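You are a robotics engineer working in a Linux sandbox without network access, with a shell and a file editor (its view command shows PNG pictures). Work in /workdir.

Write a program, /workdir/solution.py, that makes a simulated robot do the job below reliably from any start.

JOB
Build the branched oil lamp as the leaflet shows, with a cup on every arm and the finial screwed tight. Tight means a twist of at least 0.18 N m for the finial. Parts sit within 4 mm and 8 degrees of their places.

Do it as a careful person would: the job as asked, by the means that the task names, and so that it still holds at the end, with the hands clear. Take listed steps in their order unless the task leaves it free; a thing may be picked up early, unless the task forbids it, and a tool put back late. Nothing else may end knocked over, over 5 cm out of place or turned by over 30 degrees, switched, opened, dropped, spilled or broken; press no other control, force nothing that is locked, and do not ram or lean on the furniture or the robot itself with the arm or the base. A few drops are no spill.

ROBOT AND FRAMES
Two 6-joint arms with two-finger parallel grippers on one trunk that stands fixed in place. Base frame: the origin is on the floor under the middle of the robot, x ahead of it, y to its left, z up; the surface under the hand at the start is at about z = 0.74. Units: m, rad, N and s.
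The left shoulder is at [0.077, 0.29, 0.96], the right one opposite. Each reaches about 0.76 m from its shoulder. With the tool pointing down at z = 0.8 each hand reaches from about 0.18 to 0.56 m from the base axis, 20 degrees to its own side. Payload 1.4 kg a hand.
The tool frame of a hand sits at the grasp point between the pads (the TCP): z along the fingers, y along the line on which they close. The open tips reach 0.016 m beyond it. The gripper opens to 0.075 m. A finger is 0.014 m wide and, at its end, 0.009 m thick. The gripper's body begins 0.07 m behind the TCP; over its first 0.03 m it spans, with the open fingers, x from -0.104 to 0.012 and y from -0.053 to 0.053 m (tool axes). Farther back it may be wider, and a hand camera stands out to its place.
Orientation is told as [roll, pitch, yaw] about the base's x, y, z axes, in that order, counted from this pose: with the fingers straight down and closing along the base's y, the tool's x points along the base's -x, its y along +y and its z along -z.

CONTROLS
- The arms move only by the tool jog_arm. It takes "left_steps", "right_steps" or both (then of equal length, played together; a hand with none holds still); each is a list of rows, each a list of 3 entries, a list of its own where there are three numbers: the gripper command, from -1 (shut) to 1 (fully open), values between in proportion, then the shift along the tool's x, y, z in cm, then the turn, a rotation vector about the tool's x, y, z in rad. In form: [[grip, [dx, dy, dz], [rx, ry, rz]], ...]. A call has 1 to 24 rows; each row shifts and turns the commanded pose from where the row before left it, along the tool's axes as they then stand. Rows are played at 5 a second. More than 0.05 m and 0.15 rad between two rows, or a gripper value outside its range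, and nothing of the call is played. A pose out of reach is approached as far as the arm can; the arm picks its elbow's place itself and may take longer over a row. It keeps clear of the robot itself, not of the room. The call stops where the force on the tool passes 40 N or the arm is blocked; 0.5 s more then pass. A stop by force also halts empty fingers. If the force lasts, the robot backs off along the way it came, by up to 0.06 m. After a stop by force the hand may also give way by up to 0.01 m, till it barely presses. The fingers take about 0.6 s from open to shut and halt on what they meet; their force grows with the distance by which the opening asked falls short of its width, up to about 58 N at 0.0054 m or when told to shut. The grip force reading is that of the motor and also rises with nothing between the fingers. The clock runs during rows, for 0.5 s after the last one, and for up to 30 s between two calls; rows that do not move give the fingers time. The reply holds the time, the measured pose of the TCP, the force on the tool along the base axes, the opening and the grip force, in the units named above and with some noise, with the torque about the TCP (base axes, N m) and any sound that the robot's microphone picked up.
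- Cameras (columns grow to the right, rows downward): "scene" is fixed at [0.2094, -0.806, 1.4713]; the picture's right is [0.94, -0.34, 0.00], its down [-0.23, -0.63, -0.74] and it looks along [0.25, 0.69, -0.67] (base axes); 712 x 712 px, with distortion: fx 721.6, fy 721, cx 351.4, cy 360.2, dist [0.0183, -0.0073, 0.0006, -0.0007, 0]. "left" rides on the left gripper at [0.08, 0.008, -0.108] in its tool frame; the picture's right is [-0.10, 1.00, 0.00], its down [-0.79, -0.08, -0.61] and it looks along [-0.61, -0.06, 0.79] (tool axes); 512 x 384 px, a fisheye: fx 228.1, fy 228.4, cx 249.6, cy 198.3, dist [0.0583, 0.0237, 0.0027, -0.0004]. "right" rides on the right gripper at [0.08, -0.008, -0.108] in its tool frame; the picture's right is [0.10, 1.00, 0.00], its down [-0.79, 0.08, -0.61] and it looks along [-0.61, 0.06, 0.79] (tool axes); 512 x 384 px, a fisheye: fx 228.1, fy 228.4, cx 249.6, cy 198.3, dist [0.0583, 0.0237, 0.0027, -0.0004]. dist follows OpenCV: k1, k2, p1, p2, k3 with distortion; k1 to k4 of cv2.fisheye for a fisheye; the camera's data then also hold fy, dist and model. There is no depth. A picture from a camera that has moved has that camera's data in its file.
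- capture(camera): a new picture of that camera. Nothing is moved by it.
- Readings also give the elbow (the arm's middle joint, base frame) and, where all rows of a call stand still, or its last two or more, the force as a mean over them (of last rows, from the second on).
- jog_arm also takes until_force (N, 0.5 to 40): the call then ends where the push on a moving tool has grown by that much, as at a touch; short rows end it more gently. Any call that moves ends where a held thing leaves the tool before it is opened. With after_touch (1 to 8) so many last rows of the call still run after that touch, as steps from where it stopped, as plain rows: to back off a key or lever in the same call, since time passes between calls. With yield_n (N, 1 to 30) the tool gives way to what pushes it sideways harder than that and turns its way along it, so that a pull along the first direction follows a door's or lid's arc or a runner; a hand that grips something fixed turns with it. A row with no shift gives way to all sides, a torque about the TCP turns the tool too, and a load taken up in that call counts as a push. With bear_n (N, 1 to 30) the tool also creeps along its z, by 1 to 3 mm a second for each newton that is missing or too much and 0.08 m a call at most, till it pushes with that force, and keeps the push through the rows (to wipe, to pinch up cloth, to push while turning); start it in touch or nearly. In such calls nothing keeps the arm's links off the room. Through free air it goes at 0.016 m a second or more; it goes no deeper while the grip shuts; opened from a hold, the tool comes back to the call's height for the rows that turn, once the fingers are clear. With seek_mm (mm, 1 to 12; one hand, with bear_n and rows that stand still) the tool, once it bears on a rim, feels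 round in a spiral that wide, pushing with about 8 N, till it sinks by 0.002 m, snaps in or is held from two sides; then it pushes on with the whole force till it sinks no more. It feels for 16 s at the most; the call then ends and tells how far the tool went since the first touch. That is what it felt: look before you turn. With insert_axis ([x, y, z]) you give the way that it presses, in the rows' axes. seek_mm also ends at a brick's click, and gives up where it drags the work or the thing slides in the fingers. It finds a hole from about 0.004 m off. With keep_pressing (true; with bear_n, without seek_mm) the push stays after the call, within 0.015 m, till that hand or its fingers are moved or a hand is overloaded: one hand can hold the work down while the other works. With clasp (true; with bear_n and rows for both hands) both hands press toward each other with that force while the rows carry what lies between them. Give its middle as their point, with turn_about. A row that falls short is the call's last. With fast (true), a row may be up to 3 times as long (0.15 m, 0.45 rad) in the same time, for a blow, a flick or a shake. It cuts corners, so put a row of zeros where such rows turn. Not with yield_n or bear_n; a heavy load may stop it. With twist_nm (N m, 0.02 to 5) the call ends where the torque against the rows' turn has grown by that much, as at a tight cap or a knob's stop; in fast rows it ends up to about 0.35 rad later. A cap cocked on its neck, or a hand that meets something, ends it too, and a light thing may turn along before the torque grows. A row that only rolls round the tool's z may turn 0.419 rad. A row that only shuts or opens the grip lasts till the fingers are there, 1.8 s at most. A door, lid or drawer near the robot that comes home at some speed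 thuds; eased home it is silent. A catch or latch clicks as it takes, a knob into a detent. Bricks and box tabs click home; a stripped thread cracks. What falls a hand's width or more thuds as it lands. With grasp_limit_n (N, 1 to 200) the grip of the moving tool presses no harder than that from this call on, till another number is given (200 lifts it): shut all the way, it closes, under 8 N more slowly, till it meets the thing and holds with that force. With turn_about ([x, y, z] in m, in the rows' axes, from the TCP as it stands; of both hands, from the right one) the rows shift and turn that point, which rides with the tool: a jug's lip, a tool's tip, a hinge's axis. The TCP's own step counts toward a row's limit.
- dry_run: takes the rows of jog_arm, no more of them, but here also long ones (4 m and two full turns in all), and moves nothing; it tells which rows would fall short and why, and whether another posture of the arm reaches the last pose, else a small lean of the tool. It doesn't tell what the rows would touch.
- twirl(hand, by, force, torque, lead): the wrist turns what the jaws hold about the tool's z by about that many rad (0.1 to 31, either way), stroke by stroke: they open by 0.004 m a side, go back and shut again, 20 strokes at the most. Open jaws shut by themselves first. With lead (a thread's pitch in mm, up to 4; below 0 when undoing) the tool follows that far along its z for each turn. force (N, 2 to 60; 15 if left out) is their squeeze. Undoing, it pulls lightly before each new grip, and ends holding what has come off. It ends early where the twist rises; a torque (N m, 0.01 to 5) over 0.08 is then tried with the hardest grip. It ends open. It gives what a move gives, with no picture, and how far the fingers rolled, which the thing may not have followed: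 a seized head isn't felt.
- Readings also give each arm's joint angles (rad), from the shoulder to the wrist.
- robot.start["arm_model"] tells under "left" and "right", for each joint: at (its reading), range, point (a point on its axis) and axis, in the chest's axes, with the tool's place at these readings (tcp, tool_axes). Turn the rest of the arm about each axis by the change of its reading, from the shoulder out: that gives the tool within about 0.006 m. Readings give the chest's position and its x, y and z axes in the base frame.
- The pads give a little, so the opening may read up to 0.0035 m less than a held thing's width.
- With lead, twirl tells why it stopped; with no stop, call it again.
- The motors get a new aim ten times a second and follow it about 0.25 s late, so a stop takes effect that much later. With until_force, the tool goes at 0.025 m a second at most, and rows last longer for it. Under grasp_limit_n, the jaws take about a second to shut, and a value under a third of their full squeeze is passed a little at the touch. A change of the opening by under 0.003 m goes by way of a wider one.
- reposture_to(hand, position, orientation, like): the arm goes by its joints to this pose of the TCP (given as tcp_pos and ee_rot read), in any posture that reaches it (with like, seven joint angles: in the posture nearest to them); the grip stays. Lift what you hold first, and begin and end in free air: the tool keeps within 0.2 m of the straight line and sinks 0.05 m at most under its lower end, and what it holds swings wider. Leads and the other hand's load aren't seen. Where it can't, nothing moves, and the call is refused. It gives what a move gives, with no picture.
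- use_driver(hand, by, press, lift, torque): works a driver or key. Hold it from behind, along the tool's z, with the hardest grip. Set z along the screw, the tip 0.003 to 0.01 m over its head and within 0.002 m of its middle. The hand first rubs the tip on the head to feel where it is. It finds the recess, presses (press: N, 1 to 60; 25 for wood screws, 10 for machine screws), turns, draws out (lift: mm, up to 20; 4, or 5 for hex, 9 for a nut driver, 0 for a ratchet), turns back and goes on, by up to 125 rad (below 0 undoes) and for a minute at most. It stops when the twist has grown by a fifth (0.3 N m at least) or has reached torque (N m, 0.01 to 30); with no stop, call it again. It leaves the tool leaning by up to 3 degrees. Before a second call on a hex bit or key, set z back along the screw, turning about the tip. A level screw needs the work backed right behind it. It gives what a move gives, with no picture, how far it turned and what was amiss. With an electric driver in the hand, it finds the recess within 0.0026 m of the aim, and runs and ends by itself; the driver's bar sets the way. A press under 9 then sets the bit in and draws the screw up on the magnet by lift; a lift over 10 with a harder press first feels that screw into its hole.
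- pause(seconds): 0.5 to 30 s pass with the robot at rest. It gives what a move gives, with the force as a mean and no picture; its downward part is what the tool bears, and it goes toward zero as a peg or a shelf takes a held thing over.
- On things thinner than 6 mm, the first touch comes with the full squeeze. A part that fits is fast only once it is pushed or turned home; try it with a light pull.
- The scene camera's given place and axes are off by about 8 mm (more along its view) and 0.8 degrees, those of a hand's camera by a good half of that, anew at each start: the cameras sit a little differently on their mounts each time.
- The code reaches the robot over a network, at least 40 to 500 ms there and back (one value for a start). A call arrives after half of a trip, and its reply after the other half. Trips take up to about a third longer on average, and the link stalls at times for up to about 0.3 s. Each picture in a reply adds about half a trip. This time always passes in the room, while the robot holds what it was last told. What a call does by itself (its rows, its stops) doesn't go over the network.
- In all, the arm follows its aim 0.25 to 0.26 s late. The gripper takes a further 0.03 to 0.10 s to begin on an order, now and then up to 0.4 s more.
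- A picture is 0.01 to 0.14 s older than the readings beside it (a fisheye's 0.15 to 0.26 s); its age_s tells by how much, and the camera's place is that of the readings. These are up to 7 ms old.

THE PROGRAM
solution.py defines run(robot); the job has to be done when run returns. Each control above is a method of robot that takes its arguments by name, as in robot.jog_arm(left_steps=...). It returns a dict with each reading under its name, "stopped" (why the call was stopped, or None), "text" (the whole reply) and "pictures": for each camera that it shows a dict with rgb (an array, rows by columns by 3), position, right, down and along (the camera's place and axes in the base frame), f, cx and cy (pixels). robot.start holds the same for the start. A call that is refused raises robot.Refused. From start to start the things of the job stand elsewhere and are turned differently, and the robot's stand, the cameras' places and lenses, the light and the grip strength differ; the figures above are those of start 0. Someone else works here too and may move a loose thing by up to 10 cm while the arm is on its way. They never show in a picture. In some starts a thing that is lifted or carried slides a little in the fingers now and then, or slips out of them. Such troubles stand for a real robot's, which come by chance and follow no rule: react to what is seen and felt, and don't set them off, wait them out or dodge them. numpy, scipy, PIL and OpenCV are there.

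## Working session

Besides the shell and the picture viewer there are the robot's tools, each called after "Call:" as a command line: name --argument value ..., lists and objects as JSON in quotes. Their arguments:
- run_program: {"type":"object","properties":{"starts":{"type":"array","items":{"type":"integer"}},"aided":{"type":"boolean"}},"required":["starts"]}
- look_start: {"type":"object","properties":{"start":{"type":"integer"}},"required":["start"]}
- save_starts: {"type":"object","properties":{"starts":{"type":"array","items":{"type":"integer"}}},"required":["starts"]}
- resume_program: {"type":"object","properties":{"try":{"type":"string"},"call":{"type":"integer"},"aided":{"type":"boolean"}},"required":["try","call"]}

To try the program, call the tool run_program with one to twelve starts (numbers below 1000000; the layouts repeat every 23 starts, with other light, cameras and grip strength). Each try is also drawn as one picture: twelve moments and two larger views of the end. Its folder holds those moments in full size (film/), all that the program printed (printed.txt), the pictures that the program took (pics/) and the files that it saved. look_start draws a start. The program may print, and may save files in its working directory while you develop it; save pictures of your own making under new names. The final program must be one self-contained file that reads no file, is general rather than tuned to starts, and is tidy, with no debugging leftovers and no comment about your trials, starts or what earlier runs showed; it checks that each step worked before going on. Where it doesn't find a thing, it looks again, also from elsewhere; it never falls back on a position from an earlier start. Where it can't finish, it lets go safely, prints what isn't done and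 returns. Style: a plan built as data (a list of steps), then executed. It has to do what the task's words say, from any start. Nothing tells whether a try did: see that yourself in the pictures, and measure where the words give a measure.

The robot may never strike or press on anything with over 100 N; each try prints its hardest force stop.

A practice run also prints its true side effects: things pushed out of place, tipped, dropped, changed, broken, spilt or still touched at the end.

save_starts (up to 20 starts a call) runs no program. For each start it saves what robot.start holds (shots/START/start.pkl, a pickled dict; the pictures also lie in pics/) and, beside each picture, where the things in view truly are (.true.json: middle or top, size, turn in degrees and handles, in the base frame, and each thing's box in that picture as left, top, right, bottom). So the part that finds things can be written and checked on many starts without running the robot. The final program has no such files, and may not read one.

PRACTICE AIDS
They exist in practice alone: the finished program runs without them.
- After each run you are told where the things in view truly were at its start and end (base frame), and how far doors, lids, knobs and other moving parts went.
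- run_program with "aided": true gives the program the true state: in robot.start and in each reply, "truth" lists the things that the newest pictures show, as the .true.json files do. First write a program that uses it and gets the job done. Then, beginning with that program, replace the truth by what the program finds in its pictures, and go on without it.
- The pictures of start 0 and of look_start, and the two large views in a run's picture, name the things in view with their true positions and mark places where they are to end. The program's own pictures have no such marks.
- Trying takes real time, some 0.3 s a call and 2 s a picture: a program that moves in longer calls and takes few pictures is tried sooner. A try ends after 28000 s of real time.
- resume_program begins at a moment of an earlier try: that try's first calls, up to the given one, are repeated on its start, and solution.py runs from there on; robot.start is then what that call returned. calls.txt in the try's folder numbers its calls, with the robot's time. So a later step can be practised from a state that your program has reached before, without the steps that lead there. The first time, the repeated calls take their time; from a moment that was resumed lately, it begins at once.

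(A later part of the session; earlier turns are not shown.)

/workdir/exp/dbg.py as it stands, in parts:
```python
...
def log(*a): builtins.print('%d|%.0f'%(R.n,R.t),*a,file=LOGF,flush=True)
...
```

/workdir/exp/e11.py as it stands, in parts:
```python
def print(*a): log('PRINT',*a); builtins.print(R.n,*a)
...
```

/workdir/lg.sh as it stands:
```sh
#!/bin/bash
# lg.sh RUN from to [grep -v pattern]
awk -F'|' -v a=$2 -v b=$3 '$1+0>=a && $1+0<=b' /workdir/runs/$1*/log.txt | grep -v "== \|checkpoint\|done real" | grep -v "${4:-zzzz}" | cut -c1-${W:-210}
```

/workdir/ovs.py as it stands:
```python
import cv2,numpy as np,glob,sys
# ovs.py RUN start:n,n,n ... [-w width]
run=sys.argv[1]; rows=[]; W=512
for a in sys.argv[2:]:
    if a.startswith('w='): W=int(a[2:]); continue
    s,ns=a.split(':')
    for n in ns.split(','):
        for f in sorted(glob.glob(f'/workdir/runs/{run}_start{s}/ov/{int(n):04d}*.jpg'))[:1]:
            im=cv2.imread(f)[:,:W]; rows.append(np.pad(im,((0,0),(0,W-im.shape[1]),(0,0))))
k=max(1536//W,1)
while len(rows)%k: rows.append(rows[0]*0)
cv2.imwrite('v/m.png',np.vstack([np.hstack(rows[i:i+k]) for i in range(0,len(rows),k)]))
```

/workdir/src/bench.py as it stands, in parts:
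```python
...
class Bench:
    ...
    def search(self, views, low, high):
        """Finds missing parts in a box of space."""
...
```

```bash
cd /workdir; python3 - <<'EOF'
import re
for s in (24,26,27,28,29,30,38):
    print('####',s); L=open(f'runs/025_start{s}/log.txt').read().split('\n'); i=next(k for k,l in enumerate(L) if 'seat right finial' in l); row=[]
    for l in L[i:]:
        m=re.search(r'(tighten|undo|more) (\S+) (\S+).*T \[(.*)\] (\S+) w (\S+)',l)
        if m: row.append((m[1],float(m[3]),float(m[4].split()[2]),float(m[5]),m[6])); continue
        if row: print('    ',row[0][0],' '.join('%.2f:%.2f/%.2f'%r[1:4] for r in row[2::4]+row[-1:]),'w',row[-1][4]); row=[]
        if re.search('settle|glide|==|true off|STOP.*torque|checkpoint|done real',l): continue
        m=re.search(r'stroke (\S+) (\S+) (\S+)',l)
        if m:
            if m[3]!='None' or float(m[1])<1: print(l.split('stroke')[0],'stroke',m[1],m[2],m[3],l[l.index(' off'):])
            continue
        if 'regrip 30' in l and float(l.split()[-1])>24.5: continue
        if s==24 and int(l.split('|')[0] or 0)<666: continue
        print(l[:170])
EOF
```

```text
#### 24
497|1190    stroke 0.0 2.29 None  off [-1.47  0.79 -0.43] F [-2.4 -1.9  1.6] T [ 0.13 -0.09  0.06] 0.02 w 26.2
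595|1565    stroke 36.7 1.38 stopped  off [-0.9   0.24  1.56] F [2.1 2.3 1.2] T [-0.11  0.   -0.03] -0.03 w 25.8
     tighten 0.01:0.14/0.14 0.07:0.17/0.15 0.13:0.15/0.09 0.13:0.15/0.09 w 25.6
612|1593    stroke 38.0 0.37 stopped  off [-0.37  0.16 -0.85] F [-1.8  0.1  0.1] T [ 0.02  0.01 -0.04] -0.04 w 25.6
     tighten 0.01:0.26/0.26 0.07:0.23/0.22 0.13:0.22/0.21 0.19:0.27/0.24 0.26:0.20/0.19 0.31:0.22/0.17 0.36:0.31/0.28 0.40:-0.03/-0.03 0.37:-0.28/-0.28 0.31:-0.28/-0.28 0.24:-0.24/-0.24 0.18:-0.21/-0.21 0.12:-0.22/-0.22 0.06:-0.25/-0.27 0.03:-0.17/-0.17 w 24.9
675|1672    stroke 38.4 0.08 stopped  off [-0.91  2.06  0.87] F [-4.4 -1.  -0.2] T [-0.05 -0.13 -0.09] -0.09 w 24.9
680|1684   regrip 200 off [-0.29 -0.06  0.18] w 25.6
     tighten 0.00:0.19/0.17 0.06:0.28/0.26 0.12:0.21/0.17 0.18:0.27/0.25 0.24:0.25/0.23 0.29:0.37/0.35 0.29:0.37/0.35 w 24.8
703|1710   end [  0.12   0.06   0.93   0.27  -0.14 -16.11]
708|1714   fit finial [-0.  -0.  -0.2 -0.6  0.1  0. ] l=0.61 s=0.65/45,0.81/78 loc [0, 0]
708|1714   sits [-0.01 -0.17 -0.34 -1.46  0.27  0.05]
716|1736 PRINT undone [] 0
716|1736 end real 1565 wait 1435 cpu 68
#### 26
336|723  > seat right finial pivot -0.00 drop 0.000 tilt 10
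339|732   fit finial [ 0.  -0.1  0.  -0.1 -0.   0. ] l=0.67 s=0.80/51 loc [1]
342|738   fit finial [-0.2  0.7 -1.8 -0.4  0.1  0. ] l=0.65 s=0.81/53,1.00/13 | rod [-1.  -0.5  0.1  0.  -0.   0. ] l=-0.03 s=0.50/4,0.95/22 loc [0, 1]
342|738   off [-0.86  1.21  8.86  0.03  2.23  0.32]
349|754   fit finial [-0.  -0.2  0.5  1.6 -0.3 -0. ] l=0.61 s=0.78/51,1.00/9,0.96/4 | rod [ 0.7  0.5 -0.  -0.   0.  -0. ] l=-0.30 s=0.00/0,0.86/10,0.60/13 loc [0, 0, 1]
349|754   off [-0.32  1.08  3.55 -0.22 -1.64  0.12]
351|760   tap [ 5.99 -0.32] [ 6.1  -0.22 -0.83]
352|762   tap [-5.99  0.32] [-6.51 -1.24 -0.88]
353|764   tap [ 5.99 -0.32] [ 0.2  -2.05 -2.02]
354|766   tap [-5.99  0.32] [-1.83  0.21 -1.24]
355|768   tap [0. 0.] [-0.05 -0.98 -0.86]
356|770   tap [-0.52  0.47] [-0.6  -0.41 -0.73]
357|771   tap [ 0.09 -0.99] [-0.16 -2.03 -0.86]
358|773   tap [0.74 0.96] [-0.7  -0.19 -0.73]
359|775   tap [-1.38 -0.24] [-0.73 -0.39 -0.72]
360|777   tap [ 1.32 -0.84] [ 0.24 -1.92 -1.07]
361|779   tap [-0.45  1.66] [-0.92 -0.08 -0.7 ]
362|781   tap [-0.85 -1.64] [-0.18 -2.19 -0.84]
363|783   tap [1.86 0.68] [-0.23 -0.55 -0.72]
364|785   tap [-1.94  0.8 ] [-1.27  0.07 -0.49]
365|787   tap [ 0.94 -2.  ] [ 0.21 -2.2  -0.65]
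366|789   tap [0.69 2.22] [-0.65  0.29 -0.57]
367|791   tap [-2.1  -1.22] [-0.84 -1.53 -0.67]
368|793   tap [ 2.47 -0.54] [ 0.64 -2.19 -0.81]
369|795   tap [-1.51  2.14] [-1.36  0.29 -0.82]
370|797   tap [-0.35 -2.69] [ 0.11 -2.21 -0.66]
371|799   tap [2.14 1.81] [-0.22 -0.25 -0.76]
372|801   tap [-2.88  0.12] [-1.61 -0.2  -0.67]
377|807   fit finial [ 1.7  1.2 -2.9 -0.1 -0.2 -0.1] l=0.30 s=0.58/7,0.69/17,0.00/0 | rod [ 0.5 -0.8 -0.   0.   0.  -0. ] l=-0.04 s=0.00/0,0.23/8,0.36/3 loc [0, 0, 0]
377|807   fit finial [ 0.2  0.2  0.2 -0.1  0.  -0. ] l=0.30 s=0.60/7,0.77/18,0.99/1 | rod [-0.1 -0.7 -0.   0.  -0.  -0. ] l=-0.05 s=0.00/0,0.34/4,0.21/2 loc [0, 0, 0]
377|807   fit rod [ 0.1 -0.2 -0.   0.   0.   0. ] l=-0.05 s=0.00/0,0.33/4,0.22/2 loc [0, 0, 0]
377|807   fit finial [ 0.1  0.1  0.   0.1  0.  -0. ] l=0.29 s=0.60/7,0.74/18,0.00/0 | rod [-0.3  0.3  0.  -0.  -0.   0. ] l=-0.02 s=0.00/0,0.00/4,0.37/2 loc [0, 0, 0]
377|807   off [ 1.81 -1.37 -2.38  0.04  0.38 -0.28]
380|817   tap [ 5.99 -0.3 ] [ 6.66 -0.63 -1.09]
381|819   tap [-5.99  0.3 ] [-4.99 -0.12 -0.7 ]
382|821   tap [ 5.99 -0.3 ] [ 6.89 -0.25 -0.45]
383|823   tap [-5.99  0.3 ] [-5.39 -0.22 -0.3 ]
384|825   tap [0. 0.] [-0.7  -1.44 -0.41]
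385|827   tap [-0.52  0.47] [-0.91 -0.2  -0.4 ]
386|829   tap [ 0.09 -0.99] [ 0.35 -1.92 -0.34]
387|831   tap [0.74 0.96] [ 0.75  1.64 -1.98]
389|841    stroke 0.0 2.30 None  off [-0.91 -0.71 -0.56] F [-3.2 -1.8  1.1] T [0.06 0.02 0.08] 0.07 w 25.8
391|846   pulled [-0.21 -0.44  0.52]
421|956    FORCED END
421|956   end [   2.88    1.93    0.95   -0.83    0.65 -131.48]
425|959   fit finial [-0.4  0.4  0.4 -0.  -0.  -0.3] l=0.55 s=0.81/98 loc [0]
425|959   sits [ 0.18  0.06  1.26  0.75 -0.09 -0.78]
425|959 PRINT tighten the finial: the finial is not tight
425|959 PRINT tighten the finial: the finial is not tight
425|959 PRINT tighten the finial: the finial is not tight
428|973 PRINT undone ['tighten the finial'] 2
428|973 end real 938 wait 828 cpu 50

#### 27
405|944  > seat right finial pivot -0.00 drop 0.000 tilt 9
410|959   fit finial [ 0.  -0.7  0.8  1.1 -0.1 -0. ] l=0.66 s=0.77/54 loc [1]
413|966   fit finial [-0.3 -0.3  0.2  0.2 -0.   0. ] l=0.54 s=0.77/54,0.00/0 | rod [ 0.6  0.5 -0.  -0.   0.  -0. ] l=-0.03 s=1.00/1,0.79/22 loc [0, 1]
413|966   off [ 1.49 -3.84 12.91  0.94  1.37  0.  ]
421|988   fit finial [ 1.3  2.6 -5.6 -1.2 -0.2 -0. ] l=0.35 s=0.73/15,0.00/0,0.47/34 | rod [-1.4  0.6  0.  -0.  -0.  -0. ] l=0.07 s=0.00/0,0.33/22,0.22/14 loc [0, 0, 1]
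421|988   fit finial [ 0.1 -0.3  0.1  0.2 -0.3  0. ] l=0.33 s=0.71/15,0.75/12,0.38/36 | rod [-0.7  0.7  0.  -0.  -0.  -0. ] l=0.07 s=0.00/0,0.77/6,1.00/1 loc [0, 0, 1]
421|988   off [ 1.71  0.97 -2.57 -0.64 -1.07 -0.18]
426|1006   tap [ 6.  -0.2] [ 6.5   0.25 -0.81]
427|1009   tap [-6.   0.2] [-6.52  1.12 -0.98]
428|1011   tap [ 6.  -0.2] [6.39 0.44 0.06]
429|1013   tap [-6.   0.2] [-5.7   0.74 -0.2 ]
430|1015   tap [0. 0.] [-0.05  0.88 -0.2 ]
431|1017   tap [-0.52  0.47] [-0.55  1.38 -0.19]
432|1019   tap [ 0.09 -0.99] [ 1.23 -0.71 -2.06]
434|1030    stroke 0.0 2.29 None  off [-0.86 -0.   -0.31] F [ 1.2 -0.2  2.8] T [ 0.06 -0.07 -0.01] -0.03 w 25.8
436|1036   pulled [-0.19  0.37  0.58]
532|1414    stroke 36.7 1.30 stopped  off [ 1.96  0.17 -6.88] F [1.4 0.4 0.8] T [-0.09  0.2  -0.02] -0.02 w 26.0
537|1429   regrip 200 off [0.59 0.28 0.51] w 26.1
     tighten 0.01:0.18/0.15 0.07:0.19/0.16 0.13:0.24/0.21 0.19:0.15/0.15 0.25:0.23/0.21 0.32:0.21/0.19 0.35:0.13/0.10 w 25.7
563|1460    stroke 38.0 0.62 stopped  off [1.45 1.4  0.45] F [3.3 1.6 2.2] T [-0.05 -0.18 -0.06] -0.06 w 25.4
568|1474   regrip 200 off [ 0.27 -0.03 -0.11] w 25.6
     tighten 0.00:0.27/0.24 0.01:0.42/0.37 w 25.6
572|1478   end [ 0.69  1.03  1.34  0.77 -0.04 -0.56]
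577|1482   fit finial [ 0.  -0.5  0.1 -0.   0.2  0.7] l=0.51 s=0.60/101,0.76/93 loc [0, 0]
577|1482   sits [ 0.22  0.01  0.17 -0.36 -0.23  1.19]
585|1505 PRINT undone [] 0
585|1505 end real 1437 wait 1331 cpu 56

#### 28
413|909  > seat right finial pivot -0.00 drop 0.000 tilt 7
417|924   fit finial [ 0.1 -0.2  0.3  0.2 -0.2 -0. ] l=0.56 s=0.86/54 loc [1]
420|930   fit finial [-0.   0.  -0.  -0.2 -0.  -0. ] l=0.47 s=0.82/55,0.00/0 | rod [ 1.1 -0.   0.2  0.   0.   0. ] l=0.01 s=0.00/0,0.75/22 loc [0, 1]
420|930   off [ 0.06 -3.79  9.32 -0.25 -1.18 -0.01]
426|940   fit finial [ 0.5  1.3 -2.8 -0.   0.1 -0. ] l=0.40 s=0.68/57,0.00/0,0.62/29 | rod [ 0.9 -0.  -0.  -0.   0.  -0. ] l=-0.20 s=0.00/0,0.88/22,0.46/7 loc [0, 0, 1]
426|940   off [-1.06  0.38  0.18 -0.01 -0.1  -0.09]
428|947   tap [ 6.   -0.17] [ 5.88 -0.4  -1.08]
429|949   tap [-6.    0.17] [-6.53  0.18 -1.26]
430|951   tap [ 6.   -0.17] [ 5.99 -0.49  0.1 ]
431|953   tap [-6.    0.17] [-6.55 -0.04 -0.48]
432|955   tap [0. 0.] [-1.99 -0.08 -2.45]
434|964    stroke 0.0 2.30 None  off [-0.43 -0.54 -0.22] F [1.6 2.  5.1] T [-0.07  0.08  0.  ] 0.00 w 26.4
436|970   pulled [-0.24 -0.26  0.47]
532|1344    stroke 36.7 1.04 stopped  off [-3.38 -1.27 -4.86] F [-1.4 -0.2 -1.2] T [-0.21  0.01 -0.03] -0.03 w 26.0
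537|1357   regrip 200 off [-0.07 -1.04 -0.9 ] w 25.3
     tighten 0.02:0.11/0.07 0.08:0.10/0.06 0.13:0.08/0.03 w 25.3
548|1370    stroke 37.8 0.65 stopped  off [-0.65 -0.15 -0.96] F [-2.5 -1.2 -0.1] T [-0.2  -0.25 -0.07] -0.07 w 25.2
553|1383   regrip 200 off [ 0.12 -1.04 -0.3 ] w 24.9
     tighten 0.01:0.34/0.28 0.07:0.26/0.21 0.12:0.31/0.31 0.18:0.38/0.33 0.16:-0.18/-0.18 0.10:-0.41/-0.41 0.04:-0.18/-0.18 -0.02:-0.16/-0.16 -0.08:-0.18/-0.18 -0.14:-0.13/-0.13 -0.19:-0.16/-0.18 w 24.9
596|1427    stroke 38.4 -0.15 stopped  off [ 0.23 -1.49 -0.3 ] F [0.1 0.1 0.5] T [-0.01 -0.24 -0.05] -0.05 w 24.9
601|1439   regrip 200 off [-0.19 -0.35 -0.91] w 25.8
     tighten 0.01:0.16/0.11 0.07:0.24/0.22 0.12:0.27/0.22 0.18:0.28/0.23 0.24:0.31/0.26 0.28:0.37/0.37 w 25.8
623|1461   end [ -1.35  -2.31  -0.84  -0.24   0.36 -16.22]
628|1465   fit finial [-0.2 -0.1 -0.  -0.5  0.3  0.1] l=0.55 s=0.64/99,0.82/92 loc [0, 0]
628|1465   sits [-0.15 -0.32 -0.19 -0.6  -1.22  0.19]
636|1485 PRINT undone [] 0
636|1485 end real 1514 wait 1410 cpu 54

#### 29
457|1040  > seat right finial pivot -0.00 drop 0.000 tilt 9
462|1055   fit finial [ 0.  -0.   0.  -0.1  0.  -0. ] l=0.55 s=0.78/58 loc [1]
465|1061   fit finial [ 0.8  1.6 -1.5  0.5 -0.2 -0.1] l=0.64 s=0.78/57,1.00/19 | rod [ 0.2  0.1 -0.  -0.   0.   0. ] l=0.00 s=0.00/0,0.76/23 loc [0, 1]
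465|1061   off [ 0.21 -0.87  8.18 -2.13 -0.07 -0.12]
473|1082   fit finial [-1.4 -1.8 -2.  -1.9 -0.4  0.1] l=0.50 s=0.50/9,0.83/12,0.63/46 | rod [-0.3  0.1  0.2 -0.  -0.   0. ] l=-0.05 s=0.00/0,0.74/23,0.49/11 loc [0, 0, 1]
473|1082   off [-0.09 -4.42  0.92 -1.83 -0.78 -0.04]
475|1089   tap [ 6.   -0.01] [ 6.49  0.15 -0.96]
476|1091   tap [-6.    0.01] [-6.57  0.49 -1.04]
477|1093   tap [ 6.   -0.01] [ 5.77 -0.65 -0.1 ]
478|1095   tap [-6.    0.01] [-7.48 -0.51  0.01]
479|1097   tap [0. 0.] [-0.77 -0.16 -0.09]
480|1099   tap [-0.52  0.47] [-1.28  0.62 -0.15]
481|1101   tap [ 0.09 -0.99] [-0.42 -1.99 -2.58]
483|1111    stroke 0.0 2.29 None  off [-0.42 -0.26 -0.25] F [-1.8 -1.2  2.1] T [ 0.16 -0.11  0.01] -0.03 w 26.0
485|1116   pulled [-0.26  0.23  0.62]
581|1477    stroke 36.7 1.26 stopped  off [ 0.41  0.21 -5.09] F [ 0.5 -0.1  0.8] T [-0.03  0.   -0.06] -0.06 w 25.9
586|1491   regrip 200 off [-0.01 -0.12  0.22] w 26.3
     tighten 0.01:0.17/0.17 0.08:0.14/0.13 0.13:0.20/0.19 0.16:0.21/0.13 w 26.3
600|1507    stroke 38.0 0.42 stopped  off [-0.01  1.13 -0.09] F [-0.1 -0.1  0.8] T [-0.01 -0.01 -0.03] -0.03 w 26.3
605|1519   regrip 200 off [0.19 0.22 1.11] w 25.3
     tighten 0.02:0.25/0.24 0.07:0.29/0.28 0.11:0.36/0.35 0.19:0.41/0.35 0.26:0.45/0.41 0.33:0.48/0.46 0.41:0.54/0.48 0.41:0.54/0.48 w 25.1
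632|1548   end [  0.21  -1.76   1.2    0.08  -1.23 -23.74]
637|1551   fit finial [-0.1 -0.6  0.1 -0.5  0.1 -0.8] l=0.64 s=0.67/98,0.87/69 loc [0, 0]
637|1551   sits [-0.05 -0.46 -0.36 -0.61 -0.55  1.7 ]
645|1573 PRINT undone [] 0
645|1573 end real 1443 wait 1319 cpu 68

#### 30
368|797  > seat right finial pivot -0.00 drop 0.000 tilt 9
373|811   fit finial [-0.   0.3 -0.3 -0.5  0.   0. ] l=0.68 s=0.77/54 loc [1]
376|817   fit finial [-0.2  0.4 -1.1 -0.6 -0.   0. ] l=0.55 s=0.78/54,1.00/11 | rod [ 0.5  1.6 -0.  -0.   0.   0. ] l=-0.07 s=1.00/2,0.65/22 loc [0, 1]
376|817   off [ 1.36  3.41  7.92  3.28 -0.04 -0.15]
382|830   fit finial [ 1.5 -0.4 -0.  -0.   0.  -0.1] l=0.57 s=0.78/54,1.00/5,0.77/20 | rod [-0.1 -0.2 -0.   0.  -0.  -0. ] l=-0.21 s=0.00/0,0.67/10,0.65/9 loc [0, 0, 1]
382|830   off [-1.67  0.75  2.57  0.18 -0.09 -0.27]
384|836   tap [6.   0.19] [ 6.92 -0.02 -0.12]
385|838   tap [-6.   -0.19] [-5.85  0.75 -0.52]
386|840   tap [6.   0.19] [ 6.71 -0.05 -0.21]
387|842   tap [-6.   -0.19] [-5.36 -0.4  -0.36]
388|844   tap [0. 0.] [ 0.94 -0.76 -2.41]
390|854    stroke 0.0 2.30 None  off [-0.02 -0.82 -0.02] F [-1.9 -1.1  2.5] T [ 0.1  -0.18  0.08] 0.03 w 26.3
392|860   pulled [ 0.12 -0.26  0.6 ]
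422|972    FORCED END
422|972   end [   0.69    0.26    3.83    0.71   -0.31 -131.67]
426|976   fit finial [-0.3  0.3  0.3 -0.1 -0.1  0.3] l=0.52 s=0.80/92 loc [0]
426|976   sits [ 0.01 -0.01  1.19 -0.45 -0.32  0.69]
426|976 PRINT tighten the finial: the finial is not tight
426|976 PRINT tighten the finial: the finial is not tight
430|988   fit finial [-0.1 -0.2  0.4 -0.5  0.  -0.1] l=0.44 s=0.71/99 loc [1]
433|996   fit finial [-0.1 -0.4  0.3  0.   0.1 -0.2] l=0.50 s=0.69/97 loc [1]
436|1007   width 26.4 of 26.8
438|1017    stroke 0.0 2.30 None  off [-1.53 -1.08 -0.15] F [1.4 1.  3.3] T [ 0.02 -0.07  0.05] 0.04 w 26.4
440|1022   pulled [-0.44 -0.11  0.59]
500|1253    stroke 22.9 1.48 stopped  off [-0.72  0.01  1.36] F [-0.2  0.6  0.2] T [-0.24  0.1   0.01] 0.01 w 26.3
505|1267   regrip 200 off [-0.05 -0.2   0.27] w 26.1
     tighten 0.01:0.18/0.18 0.07:0.24/0.23 0.13:0.28/0.28 0.18:0.33/0.33 0.18:0.33/0.33 w 26.1
520|1283   end [ -1.27   0.4   -1.17   2.62   1.36 -11.02]
524|1286   fit finial [-0.  -0.1  0.1 -0.1  0.  -0.2] l=0.41 s=0.68/100 loc [0]
524|1286   sits [-0.04  0.04  0.22  1.01  0.6  -0.42]
533|1313 PRINT undone [] 0
533|1313 end real 1276 wait 1167 cpu 50

#### 38
438|1005  > seat right finial pivot -0.00 drop 0.000 tilt 8
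441|1014   fit finial [ 0.  -0.3  0.4  0.4 -0.1  0. ] l=0.64 s=0.74/51 loc [1]
444|1020   fit finial [ 1.   2.1 -3.5 -1.5 -0.  -0.1] l=0.46 s=0.70/54,0.75/13 | rod [-1.1  6.2 -0.1 -0.1 -0.   0. ] l=0.06 s=1.00/1,0.38/38 loc [0, 1]
444|1020   fit finial [ 0.  -0.1 -0.  -0.  -0.  -0. ] l=0.46 s=0.71/53,0.72/13 | rod [ 1.2  1.6 -0.1 -0.   0.  -0. ] l=0.13 s=0.00/0,0.65/23 loc [0, 1]
444|1020   off [-8.21 -2.45  5.67 -0.37  0.91 -0.27]
450|1035   fit finial [ 0.6  0.3  0.3 -0.7  0.2 -0. ] l=0.46 s=0.75/53,0.44/8,0.74/12 | rod [-2.7 -1.5 -0.   0.  -0.  -0. ] l=-0.20 s=0.00/0,0.67/3,0.75/12 loc [0, 0, 1]
450|1035   off [ 1.86 -3.36  3.07  0.13  0.77 -0.02]
452|1042   tap [ 5.97 -0.63] [ 5.83 -1.06 -0.99]
453|1044   tap [-5.97  0.63] [-5.76  1.45 -0.9 ]
454|1046   tap [ 5.97 -0.63] [ 5.21 -0.58 -0.09]
455|1049   tap [-5.97  0.63] [-5.06  0.95  0.01]
456|1051   tap [0. 0.] [ 0.38 -0.91 -0.2 ]
457|1053   tap [-0.52  0.47] [ 0.29 -0.7  -0.2 ]
458|1055   tap [ 0.09 -0.99] [ 0.08 -0.71 -0.3 ]
459|1057   tap [0.74 0.96] [ 0.77  0.88 -0.1 ]
460|1060   tap [-1.38 -0.24] [-0.83 -0.31 -0.2 ]
461|1062   tap [ 1.32 -0.84] [ 2.09 -0.8  -0.2 ]
462|1064   tap [-0.45  1.66] [-0.24  1.08 -0.1 ]
463|1066   tap [-0.85 -1.64] [-0.62 -1.41 -0.3 ]
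464|1068   tap [1.86 0.68] [-0.02  0.5   0.2 ]
465|1070   tap [-1.94  0.8 ] [-1.95 -0.23 -0.21]
466|1073   tap [ 0.94 -2.  ] [ 1.19 -2.09 -0.29]
467|1075   tap [0.69 2.22] [ 1.38  2.38 -0.1 ]
468|1077   tap [-2.1  -1.22] [-0.72 -1.41 -0.09]
469|1079   tap [ 2.47 -0.54] [ 3.01  0.01 -0.3 ]
470|1081   tap [-1.51  2.14] [-0.16  1.76 -0.01]
471|1084   tap [-0.35 -2.69] [ 0.07 -1.31 -0.51]
472|1086   tap [2.14 1.81] [ 2.5  2.5 -0.4]
473|1088   tap [-2.88  0.12] [-2.97 -0.24 -0.  ]
478|1093   fit finial [-0.6  0.6 -1.2 -0.2 -0.   0. ] l=0.30 s=0.65/11,0.73/11,0.62/20 | rod [-0.8  0.9  0.  -0.  -0.  -0. ] l=-0.11 s=0.00/0,0.78/9,0.75/4 loc [0, 0, 1]
478|1093   off [-1.05 -0.47 -0.16 -0.    0.21 -0.1 ]
480|1100   tap [ 5.97 -0.64] [ 6.89 -1.02 -1.63]
481|1102   tap [-5.97  0.64] [-5.19  0.4  -1.44]
482|1104   tap [ 5.97 -0.64] [ 5.98 -0.12 -0.1 ]
483|1106   tap [-5.97  0.64] [-4.81  0.7  -0.1 ]
484|1108   tap [0. 0.] [ 0.85 -0.45 -0.3 ]
485|1110   tap [-0.52  0.47] [-0.18  0.83 -0.1 ]
486|1113   tap [ 0.09 -0.99] [ 0.16 -1.04 -0.21]
487|1115   tap [0.74 0.96] [ 1.63  1.04 -0.2 ]
488|1117   tap [-1.38 -0.24] [-0.68 -0.67 -0.1 ]
489|1119   tap [ 1.32 -0.84] [ 0.65 -1.44 -0.1 ]
490|1121   tap [-0.45  1.66] [ 0.54  1.24 -0.3 ]
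491|1124   tap [-0.85 -1.64] [ 0.05 -1.54 -0.11]
492|1126   tap [1.86 0.68] [ 1.64  1.34 -0.12]
493|1128   tap [-1.94  0.8 ] [-1.28  1.03 -0.32]
494|1130   tap [ 0.94 -2.  ] [ 0.97 -2.22 -0.21]
495|1132   tap [0.69 2.22] [ 1.26  3.05 -0.22]
496|1134   tap [-2.1  -1.22] [-1.58 -1.17 -0.21]
497|1136   tap [ 2.47 -0.54] [ 2.05 -0.75 -0.21]
498|1139   tap [-1.51  2.14] [-1.48  1.42 -0.52]
499|1141   tap [-0.35 -2.69] [ 0.07 -2.22 -0.11]
500|1143   tap [2.14 1.81] [ 3.14  0.95 -0.11]
501|1145   tap [-2.88  0.12] [-2.38 -0.17 -0.12]
506|1150   fit finial [ 0.1 -0.2 -1.3 -1.6  0.1 -0. ] l=0.50 s=0.85/53,0.54/8,1.00/7 | rod [-2.5 -2.   0.   0.  -0.   0. ] l=0.23 s=0.00/0,0.67/3,0.40/5 loc [0, 0, 1]
506|1150   off [ 1.01 -2.05  0.88 -0.16  2.   -0.01]
510|1165   tap [ 5.97 -0.63] [ 6.2  -0.71 -1.53]
511|1167   tap [-5.97  0.63] [-8.52  0.07 -5.24]
512|1169   tap [ 5.97 -0.63] [ 3.49 -0.02 -0.08]
513|1171   tap [-5.97  0.63] [-7.5   1.08 -3.6 ]
514|1173   tap [0. 0.] [-0.34  0.55 -0.02]
515|1175   tap [-0.52  0.47] [-1.35  1.54  0.18]
516|1178   tap [ 0.09 -0.99] [-0.24 -0.44  0.08]
517|1180   tap [0.74 0.96] [ 0.25  1.95 -0.13]
518|1182   tap [-1.38 -0.24] [-1.16 -0.36  0.18]
519|1184   tap [ 1.32 -0.84] [ 1.45 -0.15 -0.03]
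520|1186   tap [-0.45  1.66] [-1.09  2.42  0.07]
521|1188   tap [-0.85 -1.64] [-1.36 -1.05  0.07]
522|1190   tap [1.86 0.68] [ 1.36  0.85 -0.13]
523|1193   tap [-1.94  0.8 ] [-2.49  0.32 -0.03]
524|1195   tap [ 0.94 -2.  ] [ 0.56 -2.43 -0.02]
525|1197   tap [0.69 2.22] [ 0.52  1.63 -0.44]
526|1199   tap [-2.1  -1.22] [-1.58 -0.87 -0.12]
527|1201   tap [ 2.47 -0.54] [ 3.07 -1.13 -0.22]
528|1203   tap [-1.51  2.14] [-1.56  1.83 -0.33]
529|1206   tap [-0.35 -2.69] [-0.36 -2.54 -0.12]
530|1208   tap [2.14 1.81] [ 2.26  2.25 -0.23]
531|1210   tap [-2.88  0.12] [-3.4   0.01 -0.12]
536|1216   fit finial [-0.6  2.6 -0.8 -2.  -0.1  0.1] l=0.44 s=0.61/25,0.91/6,0.58/25 | rod [ 0.9 -1.   0.   0.   0.   0. ] l=0.24 s=0.00/0,0.72/3,0.23/6 loc [0, 0, 1]
536|1216   off [ 2.25  2.06  0.09 -0.1   2.35  0.03]
538|1223   tap [ 5.97 -0.61] [ 6.   -1.42 -3.01]
539|1225   tap [-5.97  0.61] [ 4.17  0.2  -2.73]
540|1227   tap [ 5.97 -0.61] [ 6.19 -1.51 -0.19]
541|1230   tap [-5.97  0.61] [ 4.04  0.09 -0.09]
542|1232   tap [0. 0.] [ 4.68 -0.39  0.1 ]
543|1234   tap [-0.52  0.47] [ 4.7   0.32 -0.  ]
544|1236   tap [ 0.09 -0.99] [ 5.18 -0.98  0.21]
545|1238   tap [0.74 0.96] [4.61 0.23 0.  ]
546|1240   tap [-1.38 -0.24] [ 4.38  0.11 -0.1 ]
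547|1242   tap [ 1.32 -0.84] [ 5.3  -1.08 -0.39]
548|1244   tap [-0.45  1.66] [ 4.6   0.62 -0.19]
549|1247   tap [-0.85 -1.64] [ 4.66 -0.7  -0.09]
550|1249   tap [1.86 0.68] [ 4.5  -0.08 -0.09]
551|1251   tap [-1.94  0.8 ] [ 4.09  0.41 -0.2 ]
552|1253   tap [ 0.94 -2.  ] [ 5.23 -1.35 -0.19]
553|1255   tap [0.69 2.22] [2.12 0.13 2.11]
554|1258   tap [-2.1  -1.22] [-1.79 -2.28  1.81]
555|1260   tap [ 2.47 -0.54] [-0.25 -2.95  1.71]
556|1262   tap [-1.51  2.14] [-3.68  0.72  1.91]
557|1264   tap [-0.35 -2.69] [-3.86 -4.75  1.72]
558|1266   tap [2.14 1.81] [-2.    0.31  1.62]
559|1268   tap [-2.88  0.12] [-5.   -2.    1.72]
561|1271 PRINT mount finial 1 of 1: the finial does not go on the rod
561|1271   plan_direct right finial[ 356. -105.  987.] cpu 0.1 0
561|1271   plan_pass right finial[ 356. -105.  987.] cpu 0.1 False
561|1271   plan_stagings right finial[ 356. -105.  987.] cpu 0.1 50
561|1271  > put_down right
564|1281   fit finial [ 0.  -0.  -0.1  0.2 -0.2 -0. ] l=0.81 s=0.76/53 loc [1]
571|1296   fit finial [ 0.2  0.  -0.1 -0.4 -1.6  0. ] l=0.76 s=0.68/100 loc [1]
571|1296   plan_direct right finial[ 319. -385.  762.] cpu 0.5 37
571|1296   plan_direct left finial[ 319. -385.  762.] cpu 0.1 0
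571|1296  > pick right finial[ 319. -385.  762.] grasp pinch [0. 0. 7.] z [ 0.07  0.16 -0.99] d 12.9
575|1305   fit finial [ 0.3  0.2 -0.1  0.2 -1.5 -0.7] l=0.90 s=0.91/102 loc [1]
577|1310   fit finial [ 0.  -0.  -0.  -0.2  0.1  0.1] l=0.85 s=0.80/98 loc [1]
579|1316   width 25.9 of 26.8
581|1318   fit finial [-0.5 -0.3  0.5  0.3 -0.6 -0. ] l=0.90 s=0.94/55 loc [1]
581|1318   plan_direct right finial[ 318. -386.  804.] cpu 0.1 50
581|1318  > seat right finial pivot -0.00 drop 0.000 tilt 8
584|1326   fit finial [-0.  -0.3  0.3  0.1 -0.  -0. ] l=0.77 s=0.87/52 loc [1]
588|1335   fit finial [-0.3 -0.5 -0.5 -0.2  0.1  0. ] l=0.64 s=0.89/51,0.51/4 | rod [-1.  -1.   0.1  0.  -0.   0. ] l=0.11 s=0.50/2,0.90/20 loc [0, 1]
588|1335   off [-2.1  -1.55  8.2  -1.2   0.61 -0.04]
596|1356   fit finial [ 1.   3.3 -2.5  1.2  0.1 -0.1] l=0.50 s=1.00/1,0.49/4,0.73/48 | rod [ 0.7 -0.6  0.   0.   0.   0. ] l=0.15 s=0.00/0,0.63/5,0.15/8 loc [0, 0, 1]
596|1356   fit finial [ 0.  -0.  -0.2  1.1 -0.  -0. ] l=0.54 s=1.00/1,0.50/4,0.88/35 | rod [ 0.4  0.1  0.  -0.   0.  -0. ] l=0.19 s=0.00/0,0.41/5,1.00/2 loc [0, 0, 1]
596|1356   off [ 1.    4.17  0.71  2.23 -0.63 -0.11]
598|1362   tap [ 5.99 -0.24] [ 6.13 -1.5  -2.8 ]
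599|1364   tap [-5.99  0.24] [ 4.1   0.31 -2.9 ]
600|1367   tap [ 5.99 -0.24] [ 5.79 -1.32 -0.11]
601|1369   tap [-5.99  0.24] [ 3.88  0.19 -0.1 ]
602|1372   tap [0. 0.] [ 4.31  0.02 -0.01]
603|1374   tap [-0.52  0.47] [4.33 0.14 0.08]
604|1376   tap [ 0.09 -0.99] [ 5.02 -0.97 -0.11]
605|1378   tap [0.74 0.96] [ 4.42  0.23 -0.11]
606|1380   tap [-1.38 -0.24] [ 4.42  0.23 -0.32]
607|1382   tap [ 1.32 -0.84] [ 5.43 -1.36 -0.31]
608|1385   tap [-0.45  1.66] [ 4.65 -0.15 -0.12]
609|1387   tap [-0.85 -1.64] [ 5.01 -1.87 -0.  ]
610|1389   tap [1.86 0.68] [ 4.54 -0.06 -0.11]
611|1391   tap [-1.94  0.8 ] [ 3.99 -0.09 -0.1 ]
612|1393   tap [ 0.94 -2.  ] [ 5.25 -1.75 -0.  ]
613|1395   tap [0.69 2.22] [ 4.26  0.35 -0.02]
614|1398   tap [-2.1  -1.22] [ 4.   -0.59 -0.01]
615|1400   tap [ 2.47 -0.54] [ 5.48 -1.64 -0.19]
616|1402   tap [-1.51  2.14] [4.24 0.34 0.18]
617|1404   tap [-0.35 -2.69] [ 2.46 -4.34  2.21]
618|1406   tap [2.14 1.81] [ 1.87 -0.44  2.29]
619|1408   tap [-2.88  0.12] [-1.65 -2.46  2.3 ]
625|1421   fit finial [-0.3 -1.2 -2.3  2.1  0.   0. ] l=0.54 s=0.74/57,0.69/31,0.00/0 | rod [ 0.1  0.   0.  -0.   0.   0. ] l=0.20 s=0.00/0,0.53/8,0.00/0 loc [0, 0, 1]
625|1421   off [-1.2  -3.25  0.42  1.49 -0.53  0.01]
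629|1436   tap [ 5.99 -0.25] [ 6.42 -0.11 -0.07]
630|1438   tap [-5.99  0.25] [-4.58 -0.4   0.31]
631|1440   tap [ 5.99 -0.25] [ 5.82 -0.71 -1.39]
632|1442   tap [-5.99  0.25] [ 3.29  1.01 -1.22]
633|1445   tap [0. 0.] [ 4.75 -0.34 -0.3 ]
634|1447   tap [-0.52  0.47] [ 2.23 -0.36  1.21]
635|1449   tap [ 0.09 -0.99] [ 2.17 -2.74  1.02]
636|1451   tap [0.74 0.96] [ 1.95 -0.25  1.11]
637|1453   tap [-1.38 -0.24] [ 0.16 -1.55  1.32]
638|1455   tap [ 1.32 -0.84] [ 1.29 -2.52  1.41]
639|1458   tap [-0.45  1.66] [0.44 0.83 1.22]
640|1460   tap [-0.85 -1.64] [ 1.15 -1.36  1.03]
641|1462   tap [1.86 0.68] [2.57 0.06 0.93]
642|1464   tap [-1.94  0.8 ] [-0.55  0.33  1.03]
643|1466   tap [ 0.94 -2.  ] [ 1.78 -2.94  1.14]
644|1468   tap [0.69 2.22] [0.38 1.85 1.12]
645|1470   tap [-2.1  -1.22] [-2.25 -2.17  1.14]
646|1473   tap [ 2.47 -0.54] [ 2.38 -0.84  0.94]
647|1475   tap [-1.51  2.14] [0.47 0.45 1.13]
648|1477   tap [-0.35 -2.69] [ 0.67 -2.35  1.14]
649|1479   tap [2.14 1.81] [ 4.27  0.46 -1.2 ]
651|1489    stroke 0.0 2.29 None  off [-0.71 -0.57  0.  ] F [1.1 1.6 4.6] T [ 0.09 -0.08  0.04] 0.03 w 26.0
653|1494   pulled [-0.25 -0.02  0.11]
683|1611    FORCED END
683|1611   end [   3.47   -1.95    7.04   -1.82    0.04 -131.26]
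687|1615   fit finial [ 0.2 -0.   0.   0.4  0.2 -0. ] l=0.25 s=0.58/67 loc [0]
687|1615   sits [-3.22 -0.64  2.2  -2.18  0.51  5.15]
687|1615 PRINT tighten the finial: the finial is not tight
687|1615 PRINT tighten the finial: the finial is not tight
687|1615 PRINT tighten the finial: the finial is not tight
689|1627 PRINT undone ['tighten the finial'] 2
689|1627 end real 1470 wait 1354 cpu 64
```

```bash
cd /workdir; W=200 ./lg.sh 025_start27 515 540; python3 ovs.py 025 38:444,450,478,596 w=420; grep -h "SOUND" runs/025_*/log.txt | cut -c1-200 | head -20
```

```text
515|1350    glide [ 0.3  0.2 -0.5] F [1. 1. 4.] w 25.5
518|1360    glide [ 5.6  1.7 -5.4] F [ 0. -0. -0.] w 41.8
519|1362   regrip 30 off [ 1.35  1.05 -5.  ] w 25.7
520|1369   stroke 32.1 2.29 None off [-0.25 -1.4  -5.78] F [1.7 0.5 2.7] T [0.17 0.01 0.15] 0.13 w 25.7
521|1373    glide [ 0.9 -0.2 -0.4] F [-2.  0.  2.] w 25.9
524|1383    glide [ 5.9  2.4 -5.3] F [-2. -1. -1.] w 41.9
525|1385   regrip 30 off [ 1.36  2.02 -5.81] w 26.2
526|1392   stroke 34.4 2.29 None off [ 1.01 -2.41 -6.3 ] F [2.1 0.8 0.4] T [ 0.07 -0.02  0.09] 0.08 w 25.7
527|1396    glide [ 0.8 -0.3 -0.8] F [-3. -1.  1.] w 25.7
530|1406    glide [ 5.7  2.5 -5.9] F [1. 1. 0.] w 42.1
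531|1408   regrip 30 off [ 1.06  2.4  -6.52] w 26.0
532|1414    STOP jog_arm stopped in row 12 (right hand): the torque grew by the amount asked; t
532|1414   stroke 36.7 1.30 stopped in row 12 (right hand): the torque grew by the amount asked; the commanded pose is now the measured one off [ 1.96  0.17 -6.88] F [1.4 0.4 0.8] T [-0.09  0.2  -0.02
533|1418    glide [ 0.4 -0.4 -0. ] F [-3. -1. -0.] w 26.0
536|1427    glide [1.4 0.1 0.6] F [6. 5. 3.] w 41.9
537|1429   regrip 200 off [0.59 0.28 0.51] w 26.1
538|1430   tighten 0.015 -0.001 off [ 0.67 -0.    0.6 ] F [2.2 1.2 0.5] T [-0.01  0.19  0.04] 0.01 w 26.1
539|1431   tighten 0.030 0.002 off [ 0.87 -0.2   0.3 ] F [-0.3 -0.1  1.3] T [-0.03  0.09  0.12] 0.11 w 26.1
540|1432   tighten 0.045 0.014 off [0.39 0.49 0.36] F [-1.1 -1.   0.3] T [-0.02  0.24  0.18] 0.15 w 26.1
```

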